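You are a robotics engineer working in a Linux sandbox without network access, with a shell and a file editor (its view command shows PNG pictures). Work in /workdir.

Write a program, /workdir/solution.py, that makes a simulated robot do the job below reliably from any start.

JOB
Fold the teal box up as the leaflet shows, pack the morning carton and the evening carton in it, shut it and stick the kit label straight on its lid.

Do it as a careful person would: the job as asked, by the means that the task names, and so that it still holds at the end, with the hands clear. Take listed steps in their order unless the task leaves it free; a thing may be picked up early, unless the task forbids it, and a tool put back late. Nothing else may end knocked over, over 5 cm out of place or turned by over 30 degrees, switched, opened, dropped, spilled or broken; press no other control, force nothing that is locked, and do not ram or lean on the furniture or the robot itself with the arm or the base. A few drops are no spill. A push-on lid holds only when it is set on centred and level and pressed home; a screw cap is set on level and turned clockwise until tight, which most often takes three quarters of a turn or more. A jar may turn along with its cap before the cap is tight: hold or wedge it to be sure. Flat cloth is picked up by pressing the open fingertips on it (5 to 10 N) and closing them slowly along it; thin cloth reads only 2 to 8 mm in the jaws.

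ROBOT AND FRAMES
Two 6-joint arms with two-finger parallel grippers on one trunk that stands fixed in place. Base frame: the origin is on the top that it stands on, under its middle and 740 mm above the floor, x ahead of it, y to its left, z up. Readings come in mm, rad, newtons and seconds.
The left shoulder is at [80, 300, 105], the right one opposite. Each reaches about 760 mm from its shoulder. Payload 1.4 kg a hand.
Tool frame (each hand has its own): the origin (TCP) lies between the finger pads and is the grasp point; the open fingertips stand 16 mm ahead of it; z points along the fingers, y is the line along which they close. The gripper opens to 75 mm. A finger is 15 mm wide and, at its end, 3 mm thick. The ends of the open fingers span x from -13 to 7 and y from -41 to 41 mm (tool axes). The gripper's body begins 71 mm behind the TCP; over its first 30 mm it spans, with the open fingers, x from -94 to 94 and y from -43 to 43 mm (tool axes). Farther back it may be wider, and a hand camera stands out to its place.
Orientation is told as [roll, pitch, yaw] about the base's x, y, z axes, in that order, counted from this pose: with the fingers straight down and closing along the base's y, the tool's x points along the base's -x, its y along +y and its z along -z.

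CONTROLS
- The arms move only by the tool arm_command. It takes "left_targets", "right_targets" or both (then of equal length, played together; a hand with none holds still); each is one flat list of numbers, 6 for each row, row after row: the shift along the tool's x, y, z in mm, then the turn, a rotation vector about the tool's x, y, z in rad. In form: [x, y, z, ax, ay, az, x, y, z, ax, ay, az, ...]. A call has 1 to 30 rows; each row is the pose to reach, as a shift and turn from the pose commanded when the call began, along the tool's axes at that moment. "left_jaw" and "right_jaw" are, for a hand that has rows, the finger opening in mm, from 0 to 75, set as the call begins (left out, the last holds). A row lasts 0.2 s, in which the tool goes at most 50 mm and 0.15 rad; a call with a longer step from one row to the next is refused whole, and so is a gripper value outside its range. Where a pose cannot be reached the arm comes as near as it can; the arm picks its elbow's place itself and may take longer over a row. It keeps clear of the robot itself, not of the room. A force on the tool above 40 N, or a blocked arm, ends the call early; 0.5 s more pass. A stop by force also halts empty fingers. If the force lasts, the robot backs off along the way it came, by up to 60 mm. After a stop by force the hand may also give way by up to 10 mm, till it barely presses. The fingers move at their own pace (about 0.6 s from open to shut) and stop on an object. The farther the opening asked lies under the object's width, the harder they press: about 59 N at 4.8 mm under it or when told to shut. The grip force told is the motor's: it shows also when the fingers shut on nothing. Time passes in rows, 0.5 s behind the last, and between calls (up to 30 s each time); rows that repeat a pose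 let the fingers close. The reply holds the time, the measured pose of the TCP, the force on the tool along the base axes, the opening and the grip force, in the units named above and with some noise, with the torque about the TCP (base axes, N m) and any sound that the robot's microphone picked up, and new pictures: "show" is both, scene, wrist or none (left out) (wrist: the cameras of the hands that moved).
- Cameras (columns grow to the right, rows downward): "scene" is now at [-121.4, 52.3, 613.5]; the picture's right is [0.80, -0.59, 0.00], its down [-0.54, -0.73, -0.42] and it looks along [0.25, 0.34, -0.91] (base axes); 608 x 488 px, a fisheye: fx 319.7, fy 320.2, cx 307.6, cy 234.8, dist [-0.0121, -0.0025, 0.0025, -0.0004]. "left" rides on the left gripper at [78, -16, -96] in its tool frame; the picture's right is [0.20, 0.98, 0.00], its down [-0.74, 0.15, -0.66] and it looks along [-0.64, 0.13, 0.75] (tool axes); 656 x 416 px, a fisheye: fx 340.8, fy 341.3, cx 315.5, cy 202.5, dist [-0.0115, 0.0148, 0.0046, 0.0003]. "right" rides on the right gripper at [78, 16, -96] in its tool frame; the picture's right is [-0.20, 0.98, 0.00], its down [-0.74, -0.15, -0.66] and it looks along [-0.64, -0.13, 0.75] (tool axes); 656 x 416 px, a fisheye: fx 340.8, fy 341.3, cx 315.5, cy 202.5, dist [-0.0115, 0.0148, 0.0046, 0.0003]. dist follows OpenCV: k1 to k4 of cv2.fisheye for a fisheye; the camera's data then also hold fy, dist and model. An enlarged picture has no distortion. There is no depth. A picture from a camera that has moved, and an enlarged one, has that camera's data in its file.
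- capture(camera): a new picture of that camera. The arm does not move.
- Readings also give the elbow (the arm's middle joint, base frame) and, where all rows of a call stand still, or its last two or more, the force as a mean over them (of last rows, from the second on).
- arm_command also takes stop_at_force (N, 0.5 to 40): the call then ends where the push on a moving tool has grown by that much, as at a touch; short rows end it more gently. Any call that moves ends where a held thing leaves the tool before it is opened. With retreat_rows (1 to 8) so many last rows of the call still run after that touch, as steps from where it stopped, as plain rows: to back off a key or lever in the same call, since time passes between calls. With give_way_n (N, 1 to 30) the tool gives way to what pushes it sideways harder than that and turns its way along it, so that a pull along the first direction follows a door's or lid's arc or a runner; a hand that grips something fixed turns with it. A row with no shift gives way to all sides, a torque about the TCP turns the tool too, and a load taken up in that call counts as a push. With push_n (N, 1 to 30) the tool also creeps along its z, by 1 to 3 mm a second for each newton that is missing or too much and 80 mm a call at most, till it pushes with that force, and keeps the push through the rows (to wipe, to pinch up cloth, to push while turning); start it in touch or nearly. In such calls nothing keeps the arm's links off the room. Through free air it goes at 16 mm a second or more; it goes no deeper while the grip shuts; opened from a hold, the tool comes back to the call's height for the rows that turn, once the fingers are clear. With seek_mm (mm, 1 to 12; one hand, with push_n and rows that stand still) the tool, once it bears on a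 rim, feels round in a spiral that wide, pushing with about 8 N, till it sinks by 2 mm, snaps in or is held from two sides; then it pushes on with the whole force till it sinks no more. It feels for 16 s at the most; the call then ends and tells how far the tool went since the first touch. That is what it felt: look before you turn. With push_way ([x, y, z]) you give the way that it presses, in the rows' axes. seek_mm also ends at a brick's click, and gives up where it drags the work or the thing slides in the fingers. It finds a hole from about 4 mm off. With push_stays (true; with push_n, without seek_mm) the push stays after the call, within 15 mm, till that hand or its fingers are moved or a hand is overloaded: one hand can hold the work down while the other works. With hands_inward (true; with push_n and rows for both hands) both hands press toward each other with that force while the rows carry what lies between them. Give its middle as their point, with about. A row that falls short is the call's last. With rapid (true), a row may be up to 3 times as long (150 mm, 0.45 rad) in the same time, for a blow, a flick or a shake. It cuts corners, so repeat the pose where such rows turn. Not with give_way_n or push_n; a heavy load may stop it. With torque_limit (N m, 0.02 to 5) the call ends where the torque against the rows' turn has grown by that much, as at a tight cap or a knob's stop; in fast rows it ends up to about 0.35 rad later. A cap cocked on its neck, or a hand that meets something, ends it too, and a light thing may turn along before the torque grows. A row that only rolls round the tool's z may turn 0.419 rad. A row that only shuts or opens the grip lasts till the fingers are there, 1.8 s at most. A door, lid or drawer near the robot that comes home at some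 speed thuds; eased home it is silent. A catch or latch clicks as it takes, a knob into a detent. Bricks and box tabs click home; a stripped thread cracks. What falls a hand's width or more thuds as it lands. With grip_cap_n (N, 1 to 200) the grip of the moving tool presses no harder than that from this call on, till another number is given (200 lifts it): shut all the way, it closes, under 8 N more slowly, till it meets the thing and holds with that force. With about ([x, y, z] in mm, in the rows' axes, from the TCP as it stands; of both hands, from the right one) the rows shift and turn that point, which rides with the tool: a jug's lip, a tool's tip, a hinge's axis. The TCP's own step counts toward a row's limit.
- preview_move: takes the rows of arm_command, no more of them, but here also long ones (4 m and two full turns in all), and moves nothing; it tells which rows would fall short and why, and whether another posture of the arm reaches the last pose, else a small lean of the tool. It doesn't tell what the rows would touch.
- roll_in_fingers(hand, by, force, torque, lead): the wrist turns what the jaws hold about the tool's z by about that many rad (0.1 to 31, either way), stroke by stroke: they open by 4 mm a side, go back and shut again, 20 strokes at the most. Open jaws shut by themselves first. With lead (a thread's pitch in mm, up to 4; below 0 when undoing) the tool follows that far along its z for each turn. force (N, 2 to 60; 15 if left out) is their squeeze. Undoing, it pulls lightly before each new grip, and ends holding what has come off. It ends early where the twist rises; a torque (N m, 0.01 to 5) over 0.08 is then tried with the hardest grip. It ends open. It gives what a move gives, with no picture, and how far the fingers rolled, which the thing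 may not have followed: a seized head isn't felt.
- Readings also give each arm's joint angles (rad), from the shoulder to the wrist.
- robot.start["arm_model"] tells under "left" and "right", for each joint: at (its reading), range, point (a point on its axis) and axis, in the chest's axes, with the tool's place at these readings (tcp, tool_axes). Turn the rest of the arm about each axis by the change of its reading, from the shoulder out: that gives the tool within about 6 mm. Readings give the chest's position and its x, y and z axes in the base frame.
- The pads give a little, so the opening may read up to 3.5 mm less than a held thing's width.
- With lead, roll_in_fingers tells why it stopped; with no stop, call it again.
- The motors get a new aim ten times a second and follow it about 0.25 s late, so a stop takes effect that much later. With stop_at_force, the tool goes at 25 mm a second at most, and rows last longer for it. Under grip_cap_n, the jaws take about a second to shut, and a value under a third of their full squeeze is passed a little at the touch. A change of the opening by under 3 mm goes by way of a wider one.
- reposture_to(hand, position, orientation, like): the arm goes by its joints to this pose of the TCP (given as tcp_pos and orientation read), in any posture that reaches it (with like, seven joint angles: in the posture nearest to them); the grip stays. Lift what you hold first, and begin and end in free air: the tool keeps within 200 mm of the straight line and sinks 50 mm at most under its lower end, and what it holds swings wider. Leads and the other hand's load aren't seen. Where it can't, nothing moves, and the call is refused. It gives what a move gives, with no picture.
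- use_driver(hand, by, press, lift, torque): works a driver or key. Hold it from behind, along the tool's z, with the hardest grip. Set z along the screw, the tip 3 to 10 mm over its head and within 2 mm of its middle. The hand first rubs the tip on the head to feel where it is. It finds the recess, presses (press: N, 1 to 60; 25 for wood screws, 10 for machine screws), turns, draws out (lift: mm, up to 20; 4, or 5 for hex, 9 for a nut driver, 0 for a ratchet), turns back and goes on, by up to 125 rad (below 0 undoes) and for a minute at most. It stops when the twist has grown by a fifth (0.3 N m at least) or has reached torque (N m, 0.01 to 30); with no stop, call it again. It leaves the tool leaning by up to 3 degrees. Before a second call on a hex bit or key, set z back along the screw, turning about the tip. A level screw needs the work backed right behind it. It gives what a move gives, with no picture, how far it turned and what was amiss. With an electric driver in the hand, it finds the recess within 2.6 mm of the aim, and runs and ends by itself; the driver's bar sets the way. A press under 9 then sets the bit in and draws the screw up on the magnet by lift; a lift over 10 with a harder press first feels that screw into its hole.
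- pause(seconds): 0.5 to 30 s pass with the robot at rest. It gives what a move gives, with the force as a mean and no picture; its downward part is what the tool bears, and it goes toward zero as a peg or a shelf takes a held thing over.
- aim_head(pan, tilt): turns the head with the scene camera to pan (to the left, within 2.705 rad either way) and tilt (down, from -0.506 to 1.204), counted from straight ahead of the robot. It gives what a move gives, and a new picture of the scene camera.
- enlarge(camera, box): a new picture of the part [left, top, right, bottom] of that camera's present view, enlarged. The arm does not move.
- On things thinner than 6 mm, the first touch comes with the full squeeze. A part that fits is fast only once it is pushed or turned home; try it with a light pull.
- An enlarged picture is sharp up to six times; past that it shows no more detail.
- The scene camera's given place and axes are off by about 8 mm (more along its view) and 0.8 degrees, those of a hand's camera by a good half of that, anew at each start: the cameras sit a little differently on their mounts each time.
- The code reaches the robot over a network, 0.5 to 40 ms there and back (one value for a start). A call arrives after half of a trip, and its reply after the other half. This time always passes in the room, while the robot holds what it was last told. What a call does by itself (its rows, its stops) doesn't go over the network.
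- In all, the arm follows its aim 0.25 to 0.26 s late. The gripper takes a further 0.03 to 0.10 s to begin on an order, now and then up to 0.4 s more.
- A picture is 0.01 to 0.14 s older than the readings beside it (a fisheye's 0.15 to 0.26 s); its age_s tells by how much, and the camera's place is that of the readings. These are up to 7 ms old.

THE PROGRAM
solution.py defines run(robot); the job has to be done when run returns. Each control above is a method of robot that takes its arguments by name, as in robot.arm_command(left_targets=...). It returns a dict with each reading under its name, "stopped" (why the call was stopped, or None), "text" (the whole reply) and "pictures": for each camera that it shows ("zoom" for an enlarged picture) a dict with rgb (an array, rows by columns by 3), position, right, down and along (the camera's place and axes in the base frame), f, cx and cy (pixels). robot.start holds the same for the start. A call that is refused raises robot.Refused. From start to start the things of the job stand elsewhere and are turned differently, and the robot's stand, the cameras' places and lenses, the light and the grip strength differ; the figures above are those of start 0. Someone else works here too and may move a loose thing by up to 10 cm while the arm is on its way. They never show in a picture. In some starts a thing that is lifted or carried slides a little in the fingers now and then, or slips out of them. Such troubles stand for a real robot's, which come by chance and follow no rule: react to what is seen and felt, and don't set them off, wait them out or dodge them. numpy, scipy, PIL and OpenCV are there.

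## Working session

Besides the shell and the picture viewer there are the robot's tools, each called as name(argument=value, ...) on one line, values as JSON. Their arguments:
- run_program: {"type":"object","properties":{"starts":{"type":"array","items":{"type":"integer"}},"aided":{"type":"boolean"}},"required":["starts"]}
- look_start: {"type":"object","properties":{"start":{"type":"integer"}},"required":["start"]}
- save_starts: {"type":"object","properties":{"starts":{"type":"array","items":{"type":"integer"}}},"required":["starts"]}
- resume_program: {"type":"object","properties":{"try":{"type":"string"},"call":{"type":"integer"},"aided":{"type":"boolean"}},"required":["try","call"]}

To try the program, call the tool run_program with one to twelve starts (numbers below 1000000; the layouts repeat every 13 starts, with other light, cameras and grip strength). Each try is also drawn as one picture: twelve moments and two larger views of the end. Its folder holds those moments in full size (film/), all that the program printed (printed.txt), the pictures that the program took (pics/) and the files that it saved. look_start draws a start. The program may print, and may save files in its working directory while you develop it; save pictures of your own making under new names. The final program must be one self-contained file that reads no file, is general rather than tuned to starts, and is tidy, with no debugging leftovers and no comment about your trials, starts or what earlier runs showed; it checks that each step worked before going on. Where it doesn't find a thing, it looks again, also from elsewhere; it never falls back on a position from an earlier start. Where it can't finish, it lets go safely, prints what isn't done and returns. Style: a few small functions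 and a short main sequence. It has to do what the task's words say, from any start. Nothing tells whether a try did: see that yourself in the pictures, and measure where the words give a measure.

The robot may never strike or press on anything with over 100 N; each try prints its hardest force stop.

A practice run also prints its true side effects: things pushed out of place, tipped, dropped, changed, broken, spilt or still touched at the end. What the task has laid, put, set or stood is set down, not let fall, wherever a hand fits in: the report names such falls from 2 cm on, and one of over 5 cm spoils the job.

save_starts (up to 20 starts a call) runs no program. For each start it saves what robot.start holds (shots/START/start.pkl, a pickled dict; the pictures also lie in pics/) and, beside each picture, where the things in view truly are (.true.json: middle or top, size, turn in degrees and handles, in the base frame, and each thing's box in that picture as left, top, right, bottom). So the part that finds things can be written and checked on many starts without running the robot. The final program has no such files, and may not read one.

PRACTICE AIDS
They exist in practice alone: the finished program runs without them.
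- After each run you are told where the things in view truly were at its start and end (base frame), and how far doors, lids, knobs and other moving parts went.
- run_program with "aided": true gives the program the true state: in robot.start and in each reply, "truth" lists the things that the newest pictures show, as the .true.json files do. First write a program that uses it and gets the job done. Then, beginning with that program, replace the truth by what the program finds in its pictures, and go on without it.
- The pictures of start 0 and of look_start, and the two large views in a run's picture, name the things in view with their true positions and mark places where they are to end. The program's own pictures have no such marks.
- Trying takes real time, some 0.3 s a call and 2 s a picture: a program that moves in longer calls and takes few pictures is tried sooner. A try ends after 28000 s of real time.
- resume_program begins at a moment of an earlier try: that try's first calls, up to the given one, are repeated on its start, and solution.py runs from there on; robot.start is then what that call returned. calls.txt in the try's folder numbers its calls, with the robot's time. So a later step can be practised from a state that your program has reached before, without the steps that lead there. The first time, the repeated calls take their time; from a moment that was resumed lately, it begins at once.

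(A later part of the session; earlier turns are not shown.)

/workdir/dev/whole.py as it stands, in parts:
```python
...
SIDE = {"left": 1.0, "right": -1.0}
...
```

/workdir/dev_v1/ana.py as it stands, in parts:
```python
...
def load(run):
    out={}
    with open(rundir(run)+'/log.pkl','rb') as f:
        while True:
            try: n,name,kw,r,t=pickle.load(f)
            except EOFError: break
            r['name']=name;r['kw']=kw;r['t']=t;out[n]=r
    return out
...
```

```bash
cd /workdir/runs; for s in "7 329" "10 256" "3 301"; do set -- $s; echo "-- $1"; sed -n "/=== call $2/,\$p" 074_start$1/out.txt | grep -E 'landed|wedged|rolled|stroked|pressed|TROUBLE|then|located.*B[789][0-9]/[89]' | sed 's/box\[[^ ]* //; s/B([^)]*) //; s/ w0\.[0-9] //' | cut -c1-170; done
```

```text
-- 7
[341] landed l:(65.3 20.9 52.0) e(-2.0 -4.9 -1.0) F(0.2 0.3 -3.6) B76 F88 lBE85 lW54 rBE80 rFE86 rO45
[342] wedged l:(67.4 7.4 46.1) e(0.0 2.7 4.8) F(0.9 -1.5 -11.0) B86 F89 lBE82 lFE86 lW54 rBE81 rFE86 rO43
[343] located q0.80 err(0.1 -1.1 -0.5) B85/86 
[347] located q0.69 err(0.8 -1.1 -0.3) B91/86 
[353] rolled r:(81.9 -10.2 50.0) e(14.7 -2.2 2.7) F(-4.8 1.4 -4.1) w45.4  B93 F57 lBE115 lFE106 rI4 rT5 rW104
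[356] stroked r:(86.3 -9.2 13.2) e(1.3 -8.2 3.6) F(-1.0 3.5 -8.9) w8.7  B93 F56 lBE115 lFE107 lW54 rO87 rT12
[358] stroked r:(86.0 -8.4 13.0) e(1.0 -7.5 3.4) F(-1.0 3.5 -9.5) w8.8  B93 F56 lBE115 lFE107 lW55 rI2 rO87 rT13
[361] pressed r:(90.6 -23.4 5.1) e(25.2 -20.3 -54.9) F(-2.6 0.6 -4.0) B93 F55 lBE119 lFE113 lW60 rFE86 rT5
TROUBLE the right tab did not click into its slot ['close_first_side', 'seat_tab']
[362] then l:(74.0 9.7 36.7) e(6.2 4.9 -4.6) F(-1.4 -1.4 -9.6)r:(65.1 -1.2 83.8) e(-0.3 2.0 0.8) F(-3.4 0.6 -1.4) w0.1  B93 F55 lBE119 lFE114 lW60 rO13 rT5 rW86
[399] landed l:(65.2 24.2 54.3) e(-2.1 -1.4 1.3) F(0.4 -0.3 -3.8) B71 F89 lBE85 lFE83 lW54 rBE80 rFE86 rO43 rT8
[400] wedged l:(65.6 7.6 50.5) e(-1.7 2.9 9.2) F(0.4 -0.8 -11.7) B87 F89 lBE83 lFE79 lW54 rBE82 rFE86 rO41 rT8
[401] located q0.69 err(-0.3 -0.1 -0.6) B86/87 
[405] located q0.70 err(-0.7 -0.2 -0.6) B86/87 
[409] rolled r:(68.2 -7.0 55.9) e(1.0 1.0 8.6) F(-3.3 0.5 -3.3) w46.4  lBE82 lFE78 lW54 rI-2 rT5 rW86
TROUBLE the right hand is blocked ['close_first_side', 'seat_tab', 'move']
[413] then l:(65.4 1.4 45.0) e(-1.6 -3.5 3.7) F(-3.4 3.8 -12.5)r:(87.2 -11.3 47.4) e(2.2 -10.3 37.8) F(-5.7 6.3 -24.0) w8.6  lBE83 lFE80 lW54 rBE92 rI-4 rT6 rW85 <412:sto
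[441] landed l:(65.1 21.0 53.1) e(-2.2 -2.5 0.8) F(0.5 -0.4 -4.0) B70 F89 lBE85 lFE80 lW54 rBE80 rFE86 rO50 rT8
[442] wedged l:(65.7 6.2 48.0) e(-1.6 1.5 6.7) F(-0.3 -0.8 -12.4) B82 F90 lBE82 lFE74 lW54 rBE81 rFE86 rO49 rT8
[443] located q0.67 err(-0.1 -1.2 0.2) B81/82 
TROUBLE a pose was out of reach ['close_first_side', 'prop_walls', 'release']
[444] then l:(80.4 0.8 56.4) e(0.0 0.0 0.0) F(-0.0 0.0 0.0)r:(57.7 -53.5 36.6) e(0.0 0.0 0.0) F(0.0 0.0 0.0) w2.9  F89 lBE81 lFE73 lW54 rBE81 rFE86 rO49 rT8 <444:left han
[462] landed l:(67.2 18.3 49.8) e(-0.1 -4.0 -2.0) F(-2.3 1.4 -4.5) B77 F88 lBE81 lFE74 lW54 rBE80 rFE86 rO44 rT8
[463] wedged l:(68.1 7.5 43.7) e(0.8 2.8 2.4) F(0.6 -1.7 -11.2) B84 F89 lBE78 lFE73 lW54 rBE81 rFE86 rO44 rT8
[464] located q0.70 err(-0.3 -1.8 -0.4) B84/84 
[466] located q0.74 err(-0.6 -1.8 -0.5) B78/84 
[468] landed l:(67.7 16.5 48.3) e(0.4 -3.7 -2.7) F(-1.2 0.8 -3.5) B79 F88 lBE79 lFE73 lW54 rBE81 rFE86 rO44 rT8
[469] wedged l:(70.0 9.3 44.9) e(2.6 4.6 3.5) F(-1.1 -0.7 -11.0) B84 F89 lBE76 lFE71 lW54 rBE81 rFE86 rO44 rT8
[470] located q0.71 err(-0.4 -1.6 -0.4) B84/84 
[472] located q0.75 err(0.6 -1.7 -0.4) B78/84 
[474] landed l:(67.6 20.2 48.5) e(0.3 -2.3 -3.4) F(-0.5 0.4 -3.2) B78 F88 lBE78 lFE73 lW54 rBE81 rFE86 rO44 rT8
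[475] wedged l:(69.5 10.0 43.4) e(2.2 5.4 2.1) F(1.2 -2.1 -10.1) B83 F89 lBE74 lFE72 lW54 rBE81 rFE86 rO44 rT8
[476] located q0.69 err(0.7 -1.6 -0.4) B82/83 
[478] located q0.70 err(0.6 -1.6 -0.4) B78/83 
[480] landed l:(67.2 24.7 49.4) e(-0.1 -0.9 -3.6) F(1.4 -1.1 -2.8) B74 F88 lBE75 lFE73 lW54 rBE80 rFE86 rO44 rT8
[481] wedged l:(70.8 10.4 42.5) e(3.5 5.7 1.1) F(0.6 -2.4 -10.4) B79 F89 lBE70 lFE71 lW54 rBE81 rFE86 rO44 rT8
TROUBLE the back wall does not stand upright ['close_first_side', 'prop_walls']
[484] then l:(113.1 -8.3 70.4) e(0.9 1.9 1.0) F(-0.3 -0.1 -0.0)r:(56.9 -52.2 38.9) e(0.4 -0.3 5.1) F(-1.4 0.4 -10.2) w2.8  F88 lBE71 lFE73 lW54 rBE81 rFE86 rO44 rT8
-- 10
[268] landed l:(65.5 20.4 51.8) e(-1.9 -5.4 -1.2) F(0.7 -0.3 -3.8) B71 F89 lBE82 lFE84 lW57 rFE86 rO46
[269] wedged l:(65.7 5.1 47.6) e(-1.6 0.4 6.2) F(0.9 -1.2 -11.8) B81 F89 lBE80 lFE82 lW57 rFE86 rO46
[270] located q0.84 err(1.1 -0.6 -0.6) B81/81 
[272] located q0.86 err(0.7 -0.2 -0.6) B79/81 
[274] landed l:(65.8 18.2 48.8) e(-1.5 -3.3 -2.8) F(2.0 -0.9 -2.4) B78 F89 lBE80 lFE82 lW57 rFE86 rO46
[275] wedged l:(67.6 7.4 46.5) e(0.3 2.7 5.2) F(1.0 -1.6 -10.8) B82 F89 lBE77 lFE79 lW57 rFE86 rO46
[276] located q0.84 err(1.2 -0.6 -0.5) B82/82 
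[278] located q0.86 err(0.4 -0.1 -0.5) B79/82 
[280] landed l:(66.3 22.3 50.5) e(-1.1 -2.4 -2.2) F(0.9 -0.6 -3.4) B76 F89 lBE77 lFE79 lW57 rFE86 rO46
[281] wedged l:(67.5 7.3 46.3) e(0.2 2.6 5.0) F(1.5 -1.9 -10.6) B82 F89 lBE74 lFE77 lW57 rFE86 rO46
[282] located q0.83 err(1.1 -0.6 -0.5) B82/82 
[284] located q0.83 err(1.1 -0.5 -0.5) B79/82 
[286] landed l:(66.9 20.6 49.2) e(-0.4 -4.3 -3.6) F(1.3 -1.2 -3.2) B76 F89 lBE74 lFE77 lW57 rFE86 rO46
[287] wedged l:(67.9 8.4 46.2) e(0.5 3.7 4.9) F(0.7 -1.8 -11.6) B81 F89 lBE72 lFE75 lW57 rFE86 rO46
[288] located q0.84 err(1.1 -0.5 -0.5) B81/81 
[290] located q0.82 err(1.2 -0.5 -0.5) B79/81 
TROUBLE the back wall does not stand upright ['close_first_side', 'prop_walls']
[290] then l:(112.3 -7.9 68.9) e(-0.2 2.5 -0.5) F(2.7 -2.3 0.8)r:(55.4 -51.3 36.4) e(-0.6 0.5 2.6) F(0.0 0.0 -8.2) w2.5  F89 lBE72 lFE75 lW57 rFE86 rO46
[315] landed l:(68.4 76.6 59.6) e(1.1 8.7 9.8) F(-3.0 0.3 -5.9) B78 F89 lBE72 lFE74 lW56 rFE86 rO45
TROUBLE stopped in row 13 (left hand): the arm was blocked; the commanded pose is now the measured one ['close_first_side', 'prop_walls', 'wedge_ears', 'move']
[316] then l:(79.9 52.9 66.2) e(0.0 0.0 0.0) F(-0.0 0.0 0.0)r:(56.1 -55.8 36.9) e(0.0 0.0 0.0) F(0.0 0.0 0.0) w2.3  B89 F89 lBE72 lFE74 lW57 rFE86 rO45 <316:stopped in ro
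[344] landed l:(69.1 16.4 47.2) e(1.8 -4.1 -3.9) F(2.9 -0.7 -1.8) B76 F89 lBE72 lFE73 lW48 rFE86 rO44
[345] wedged l:(68.9 9.7 43.8) e(1.6 5.0 2.4) F(2.0 -1.7 -6.4) B86 F89 lBE70 lFE74 lW48 rFE86 rO44
[346] located q0.78 err(-0.1 -1.6 -0.7) B86/86 
[350] located q0.79 err(-0.2 -0.7 -0.3) B86/86 
[356] rolled r:(72.5 -7.7 47.9) e(5.3 0.3 0.6) F(-3.1 1.1 -3.3) w45.4  B87 F58 lBE106 lFE110 rI4 rT5 rW97
[359] stroked r:(81.6 -3.9 10.4) e(-3.4 -2.9 0.8) F(0.3 2.4 -6.4) w9.2  B89 F55 lBE106 lFE114 lW62 rFE87 rI2 rO86 rT13
[361] stroked r:(84.4 -6.8 7.8) e(-0.6 -5.8 -1.8) F(0.2 1.9 -4.6) w8.6  B93 F53 lBE106 lFE128 lW68 rFE86 rI8 rO74 rT22
[364] pressed r:(80.8 -14.2 9.8) e(15.4 -11.0 -50.2) F(0.8 -0.6 -0.8) B93 F53 lBE106 lFE128 lW68 rFE86 rO51 rT9
TROUBLE the right tab did not click into its slot ['close_first_side', 'seat_tab']
[365] then l:(76.5 5.4 28.3) e(9.0 0.1 -13.1) F(3.1 -1.9 -4.1)r:(68.1 -1.4 82.8) e(2.7 1.7 -0.2) F(-2.3 1.2 0.5) w0.0  B93 F53 lBE106 lFE128 rFE86 rO69 rT9 rW77
-- 3
[315] landed l:(64.4 23.6 54.3) e(-2.9 -2.3 1.3) F(0.8 -0.2 -3.9) B71 F88 lFE84 lW21 rBE85 rFE86 rO45 rT3
[316] wedged l:(66.4 7.9 49.4) e(-1.0 3.2 8.1) F(0.1 -0.4 -12.4) B85 F89 lBE85 lFE78 lW21 rBE85 rFE86 rO45 rT3
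[317] located q0.85 err(-0.2 -0.5 0.1) B84/85 
[321] located q0.79 err(-0.3 -0.0 0.3) B85/85 
[327] rolled r:(67.1 -7.8 49.9) e(-0.1 0.2 2.6) F(-2.1 0.5 -2.3) w46.3  lBE84 lFE77 lW21 rI8 rT95 rW78
TROUBLE the right hand is blocked ['close_first_side', 'seat_tab', 'move']
[330] then l:(67.8 9.6 48.2) e(0.9 5.3 6.9) F(-0.5 -0.9 -12.5)r:(76.5 -6.0 26.3) e(-8.5 -5.0 16.7) F(-1.5 6.0 -21.1) w36.3  F90 lBE75 lFE69 lW21 rI51 rT96
[337] located q0.00 err(-523.7 -107.7 -56.0) B85/85 F110/84 rO55/90 rT90/91 rI90/65 rFE95/90 rBE86/90 
TROUBLE the box does not look as it should []
[337] then l:(-81.7 -181.6 208.8) e(-2.8 -1.5 0.1) F(-0.5 0.4 0.2)r:(217.7 578.1 208.3) e(2.5 2.9 -0.5) F(-0.6 -0.5 -0.2) w33.3  B85 F84 lBE75 lFE43 lid4 rI65 rW80
```

```bash
cd /workdir/dev; cat pack.py ed.py; sed -n 1,78p fake.py | cut -c1-220; cat > g2_.py <<'E'
from ana import *
for run in ('73_10','74_7','74_10'):
    L=load(run)
    for n,r in L.items():
        for h in SIDE:
            if r['kw'].get(h+'_jaw') in (8.9,46,36): print(run,n,r['kw'][h+'_jaw'],r[h+'_gripper_width'],r[h+'_gripper_force'],end=' | ')
E
python3 g2_.py; grep -E 'landed|wedged|rolled|stroked|pressed' ../runs/073_start10*/out.txt | sed 's/box\[[^ ]* //' | cut -c1-150
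```

```text
from side import *

# ---- The cartons ----


def approach(rig, name, plan):
    """Brings a hand before a thing as planned, and follows the thing until the hand's camera finds it where it should be."""
    for _ in range(5):
        thing = rig.things.pop(name) if name in rig.things else search(rig, [name])[name]
        arm, jaw, before, *details = plan(thing)
        rig.things[name] = thing
        arm.other.park()
        arm.travel(thing @ before, jaw=jaw)
        seen = recognise(view := arm.look(), name, rig.things.pop(name), 130)
        rig.note(f"hand sees {name} {view.score:.2f} {None if seen is None else place_of(inverse(thing) @ seen) * [1, 1, 57.3]}")  # dev
        if seen is not None:
            rig.things[name] = seen
            if length(place_of(inverse(thing) @ seen) * [1, 1, 60]) < 14:
                return arm, *details
    raise Trouble(f"the hand's camera does not find the {name}")


def carton_grasp(rig, carton, height):
    """The arm that has most room for a carton, its grasp in the carton's frame and its pose when it puts it in the box."""
    options, card = [], as_balls(rig.card())
    flip, skew, tilt = grid((0, np.pi), (-0.25, 0, 0.25), (-0.12, 0, 0.12))

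    def room(arm, poses):
        poses = np.stack([poses, shift(z=90 - poses[:, 2, 3]) @ poses])
        return np.minimum(arm.room(poses, OPEN), gap(balls(arm.hand, joints(arm.hand, poses))[..., 1:5, :], card) + 8).min(0).clip(max=25)

    for arm, lean, along in itertools.product(rig.arms.values(), np.arange(-0.3, 0.65, 0.15), (-15, 0, 15)):
        grasp = shift(along) @ turn("y", lean) @ aim([0, 0, 16], -Z, X)
        takes = shift(z=-12) @ turn("z", flip + skew) @ turn("x", tilt) @ grasp
        puts = shift(0, 5, height + 5) @ turn("z", np.array([0, np.pi])) @ grasp
        # The closing fingers set a carton straight that they meet a little askew.
        a, take = best(zip(room(arm, carton @ takes) - 25 * (abs(skew) + abs(tilt)), takes))
        b, put = best(zip(room(arm, rig.box @ puts), puts))
        options.append((min(a, b) - 5 * abs(lean - 0.2) - 0.2 * abs(along), arm, OPEN, shift(z=50) @ take, take, put))
    rig.note(f"grasp {best(options)[0]:.0f} {best(options)[1].hand}")  # dev
    return best(options)[1:]


def bring_to_box(arm, station):
    """Brings a hand to a station in the box's frame, and follows the box if it is then found elsewhere."""
    for _ in range(3):
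        before = arm.rig.box
        arm.travel(before @ station)
        locate(arm.rig)
        if length(place_of(inverse(before) @ arm.rig.box)) < 12:
            return
    raise Trouble("the box does not stay in its place")


def pack(rig, name, height):
    arm, take, put = approach(rig, name, lambda carton: carton_grasp(rig, carton, height))
    take, above = rig.things.pop(name) @ take, shift(z=100 - put[2, 3]) @ put
    before = shift(y=-45) @ above
    arm.move(shift(z=45) @ take, shift(z=15) @ take, take, step=10)
    arm.pinch(40, 39, 49)
    arm.load = [(4, x, 0, 8, 30) for x in (-25, 25)]
    arm.rise(55)
    bring_to_box(arm, before)
    rig.check(39 < arm.width < 49, f"the {name} carton has slipped out")
    arm.move(*rig.box @ [above, shift(z=10) @ put, put], (rig.box @ put, -2 * Z), step=10)
    rig.note("put", arm)  # dev
    arm.load = []
    arm.move(arm.goal, jaw=54, rest=3)
    arm.leave(*rig.box @ [above, before])


def is_packed(rig, name, height):
    seen = recognise(look_at(rig, rig.card()), name, rig.box @ shift(0, 5, height + TOPS[name]), 45)
    return seen is not None and (np.abs(carry(inverse(rig.box) @ seen, outline(name))[:, :2]) < [82, 55]).all()
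def sub(f,a,b):
    s=open(f).read(); assert s.count(a)==1,(f,a[:60],s.count(a)); open(f,'w').write(s.replace(a,b))
def fun(f,name,new):
    """replaces a top-level function"""
    import re
    s=open(f).read(); m=re.search(rf'^def {name}\(.*?(?=^\S|\Z)(?<=\n)',s,re.S|re.M); assert m,(f,name)
    end=m.end()==len(s)
    open(f,'w').write((s[:m.start()]+(new.strip('\n')+'\n\n\n' if new.strip() else '')+s[m.end():]).rstrip('\n')+'\n')
"""kinematic stand-in for the robot: python3 fake.py MOD STARTS [FROM] ; reports limits, steps and near misses per note()"""
import sys,os,pickle,importlib,numpy as np
from geo import *
import whole,lab
os.environ['FAKE']='1'
FIX=[('table',np.eye(4),blk((-300,900),(-900,900),(-50,0))),('pole',np.eye(4),cyl((10,0,30),(-160,0,600),22)),('polefoot',np.eye(4),cyl((0,0,0),(0,0,40),50))]+[(n,shift(60,y),cyl((0,0,0),(0,0,100),42)) for n,y in (('foot
SHAPE={'label':blk((-60,60),(-19,99),(-75,0)),'morning':blk((-46,46),(-22,22),(-17,0)),'evening':blk((-46,46),(-22,22),(-17,0))}
D=Dist(FIX+[(n,np.eye(4),v) for n,v in SHAPE.items()])
BOX=int(os.environ.get('BOX',0));DRAW=os.environ.get('DRAW','').split(',');IMS=[]
class Refused(Exception): pass
class Fake:
    Refused=Refused
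    def __init__(s,no):
        s.start=pickle.load(open(f'/workdir/shots/{no%13}/start.pkl','rb'));s.st=dict(s.start);s.T={h:rpy_pose(s.st[h+'_tcp_pos'],s.st[h+'_orientation']) for h in SIDE};s.n=0;s.t=0;s.bad={};s.no=no
    def flag(s,k,v): s.bad[k]=min(v,s.bad.get(k,99))
    def pieces(s): return [arm_pieces(h,joints(h,s.T[h]),s.st[h+'_gripper_width']) for h in SIDE]
    def report(s,tag):
        if s.bad: print(f'{s.no} [{s.n}] {tag}:',', '.join(f'{k} {v:.2g}' for k,v in sorted(s.bad.items(),key=lambda x:x[1])[:7]))
        s.bad={}
        if any(d and tag.startswith(d) for d in DRAW):
            B=s.rig.box;ps=s.true()[0]+s.true()[1]+box_pieces(B,s.rig.folds)+s.things()+FIX[1:]
            for e in ((60,-330,420),(0,420,330)):
                im=draw(ps,eye(carry(B,e),carry(B,[0,0,60])),f=520)[0];cv2.putText(im,tag,(4,14),0,.5,(200,0,0));IMS.append(im)
    def things(s): return [(n,T,SHAPE[n]) for n,T in s.rig.things.items() if n in SHAPE]
    def true(s,Q=None): return [arm_pieces(h,joints(h,(Q or {}).get(h,a.goal)),s.st[h+'_gripper_width']) for h,a in s.rig.arms.items()]
    def set(s,h,T):
        s.T[h]=T;s.st=dict(s.st);T=forward(h,s.rig.arms[h].wanted);s.st[h+'_tcp_pos']=T[:3,3];s.st[h+'_orientation']=pose_rpy(T)
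    def reposture_to(s,hand,position,orientation):
        s.n+=1;s.t+=1.3;s.set(hand,rpy_pose(position,orientation));return s.st
    def watch(s,paths):
        for i in range(0,max(map(len,paths.values())),1+FAST):
            Q={a.hand:p[min(i,len(p)-1)][0] for a,p in paths.items()};P=s.true(Q)
            for d,a,b in D.near(*P,5)[:1]: s.flag('ARMS '+a[:3]+'/'+b[:3],d)
            for h,p in zip(SIDE,P):
                if h not in Q: continue
                q=s.rig.arms[h].joints(Q[h]);m=np.minimum(q-LOW,HIGH-q)
                if m.min()<.02: s.flag(f"LIMIT {h} J{1+m.argmin()}",m.min())
                for d,a,b in D.near(p[3:],FIX+s.things()+p[:1],4):
                    if not (b=='table' and a[1]=='f' and a[3] in '01'): s.flag(a[:4]+'/'+b,d)
                if BOX:
                    for d,a,b in D.near(p[3:],box_pieces(s.rig.box,s.rig.folds),2):
                        if not (a[1]=='f' and a[3]=='0' and BOX==1): s.flag(a[:3]+'/'+b,d)
    def arm_command(s,**k):
        s.n+=1;n=max(len(k.get(h+'_targets',[])) for h in SIDE)//6
        for h in SIDE:
            if h+'_jaw' in k: s.st[h+'_gripper_width']=k[h+'_jaw']
            if h+'_targets' in k:
                P=[s.T[h]@from_row(r) for r in np.reshape(k[h+'_targets'],(-1,6))]
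                for a,b in zip([s.T[h]]+P,P):
                    r=to_row(inverse(a)@b)
                    if np.linalg.norm(r[:3])>50 or np.linalg.norm(r[3:])>.15: s.flag('STEP '+h,-np.linalg.norm(r[3:]))
                s.set(h,P[-1])
        s.t+=.2*n+.5;return s.st
    def pause(s,seconds): s.n+=1;s.t+=seconds;return s.st
    def aim_head(s,**k): s.n+=1;return s.st
    def capture(s,**k): s.n+=1;return s.st
    def enlarge(s,**k): s.n+=1;return dict(s.st,pictures={'zoom':s.start['pictures']['scene']})
FAST=1
EDGE=[350,305,320,320,405,315,405,300,315,322,367,405,320]
def setup(rig,no):
    rig.box,rig.things=lab.truths(no);rig.borders=0*whole.LANES+EDGE[no]
    if no in (4,6,11):
        L=whole.LANES;c,x,k={4:(-7,406,-.05),6:(-100,410,-.035),11:(-292,360,.23)}[no];rig.borders=np.where(abs(L-c)>208,616,x+k*(L-c));rig.walls=[(x+135,y,140,265,.45) for x,y in zip(rig.borders[::4],L[::4]) if x<480]
if __name__=='__main__':
    W=whole;lab.Lab.fake=True;play=W.Rig.play;check=W.Rig.check
    def played(r,paths,*a,**k): play(r,paths,*a,**k);r.robot.watch(paths)
    lab.Lab.play=played;lab.Lab.check=lambda r,g,c:check(r,g or any(w in c for w in('grasp missed','click','slipped','blocked')),c)
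    V=type('V',(),{'score':1});W.get_bearings.__code__=(lambda rig:survey(rig)).__code__
    W.survey=lambda rig:(setup(rig,rig.robot.no),rig.park());W.locate=lambda *a:None;W.Arm.look=lambda a:V;W.look_at=lambda *a:V;W.recognise=lambda v,n,g,*a:g
    if not os.environ.get('LAY'):
        def lay(rig,steps): merit=W.all_of(*(W.any_of(*(W.judge(rig,h,st,35) for h in SIDE)) for st in steps));s,rig.box=W.best_place(rig,lambda P:merit(P)-30*(1-P[...,0,1]),rig.box if rig.box[0,1]>.6 else place(np.media
        W.lay_out=lay
    for no in (range(13) if sys.argv[1]=='all' else map(int,sys.argv[1].split(','))):
        os.makedirs(f'/tmp/fake_start{no}',exist_ok=True);os.chdir(f'/tmp/fake_start{no}')
        f=Fake(no);lab.run(f,*sys.argv[2:3],most=0)
        f.report('end');print(no,'calls',f.n,'time',round(f.t),'box',place_of(f.rig.box))
    if IMS:
        from mont import mont;mont(IMS,4,400)
73_10 291 46.0 45.9 1.6 | 73_10 294 36.0 36.3 1.0 | 73_10 295 8.9 10.6 6.3 | 73_10 296 36.0 36.3 0.0 | 73_10 297 8.9 9.6 3.3 | 73_10 327 46.0 46.1 0.9 | 73_10 330 36.0 36.0 1.8 | 73_10 331 8.9 9.4 6.5 | 74_7 352 46.0 45.4 0.0 | 74_7 355 36.0 35.7 0.1 | 74_7 356 8.9 8.7 0.1 | 74_7 357 36.0 35.1 0.0 | 74_7 358 8.9 8.8 0.0 | 74_7 408 46.0 46.4 1.1 | 74_7 411 36.0 35.4 0.7 | 74_7 412 8.9 8.4 1.7 | 74_10 355 46.0 45.4 0.1 | 74_10 358 36.0 34.8 0.0 | 74_10 359 8.9 9.2 0.0 | 74_10 360 36.0 36.0 0.1 | 74_10 361 8.9 8.6 0.1 | [280] landed l:(66.6 24.7 53.6) e(-0.7 -2.5 0.2) F(-1.0 0.6 -4.7) w0.0  B71 F89 lFE81 rBE87 rO46
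[281] wedged l:(67.8 7.8 45.9) e(0.5 3.1 4.5) F(-0.7 -0.4 -12.3) w0.0  B88 F89 lBE84 lFE78 rBE87 rO46
[292] rolled r:(67.8 -10.1 49.9) e(0.6 -2.1 2.6) F(-2.1 0.9 -2.3) w45.9  F89 lBE83 lFE78 rI9 rT95
[295] stroked r:(84.4 -5.4 14.4) e(-0.6 -4.5 4.8) F(-0.4 2.8 -7.2) w10.6  F89 lBE82 lFE78 rI108 rT70
[297] stroked r:(85.4 -8.3 6.3) e(0.4 -7.3 -3.3) F(0.5 2.0 -3.2) w9.6  F89 lBE82 lFE77 rI95 rT86 <297:heard: click>
[300] pressed r:(63.5 -5.9 62.6) e(-1.9 -2.8 2.6) F(1.2 0.2 -10.2) w0.2  lBE81 lFE77 rI84 rT95
[328] rolled l:(66.6 -9.1 48.1) e(-0.6 -1.1 0.8) F(-1.4 0.5 -0.9) w46.1  F85 lI10 lT95 rI86 rT94
[331] stroked l:(85.0 -4.1 13.0) e(0.0 -3.2 3.4) F(-0.2 2.7 -6.8) w9.4  F85 lI97 lT84 rI86 rT94 <331:heard: click>
[334] pressed l:(63.6 -8.0 64.0) e(-1.9 -4.9 4.0) F(1.0 0.2 -13.3) w0.3  F85 lI85 lT94 rI86 rT94
[452] pressed l:(4.8 -34.4 69.4) e(-5.2 0.6 5.9) F(0.5 0.0 -8.3) w0.0  F84 lT92 lW91 lid86 rI87 rT92 rW90 tuck24 <447:stopped in row 7 (left hand): th
```

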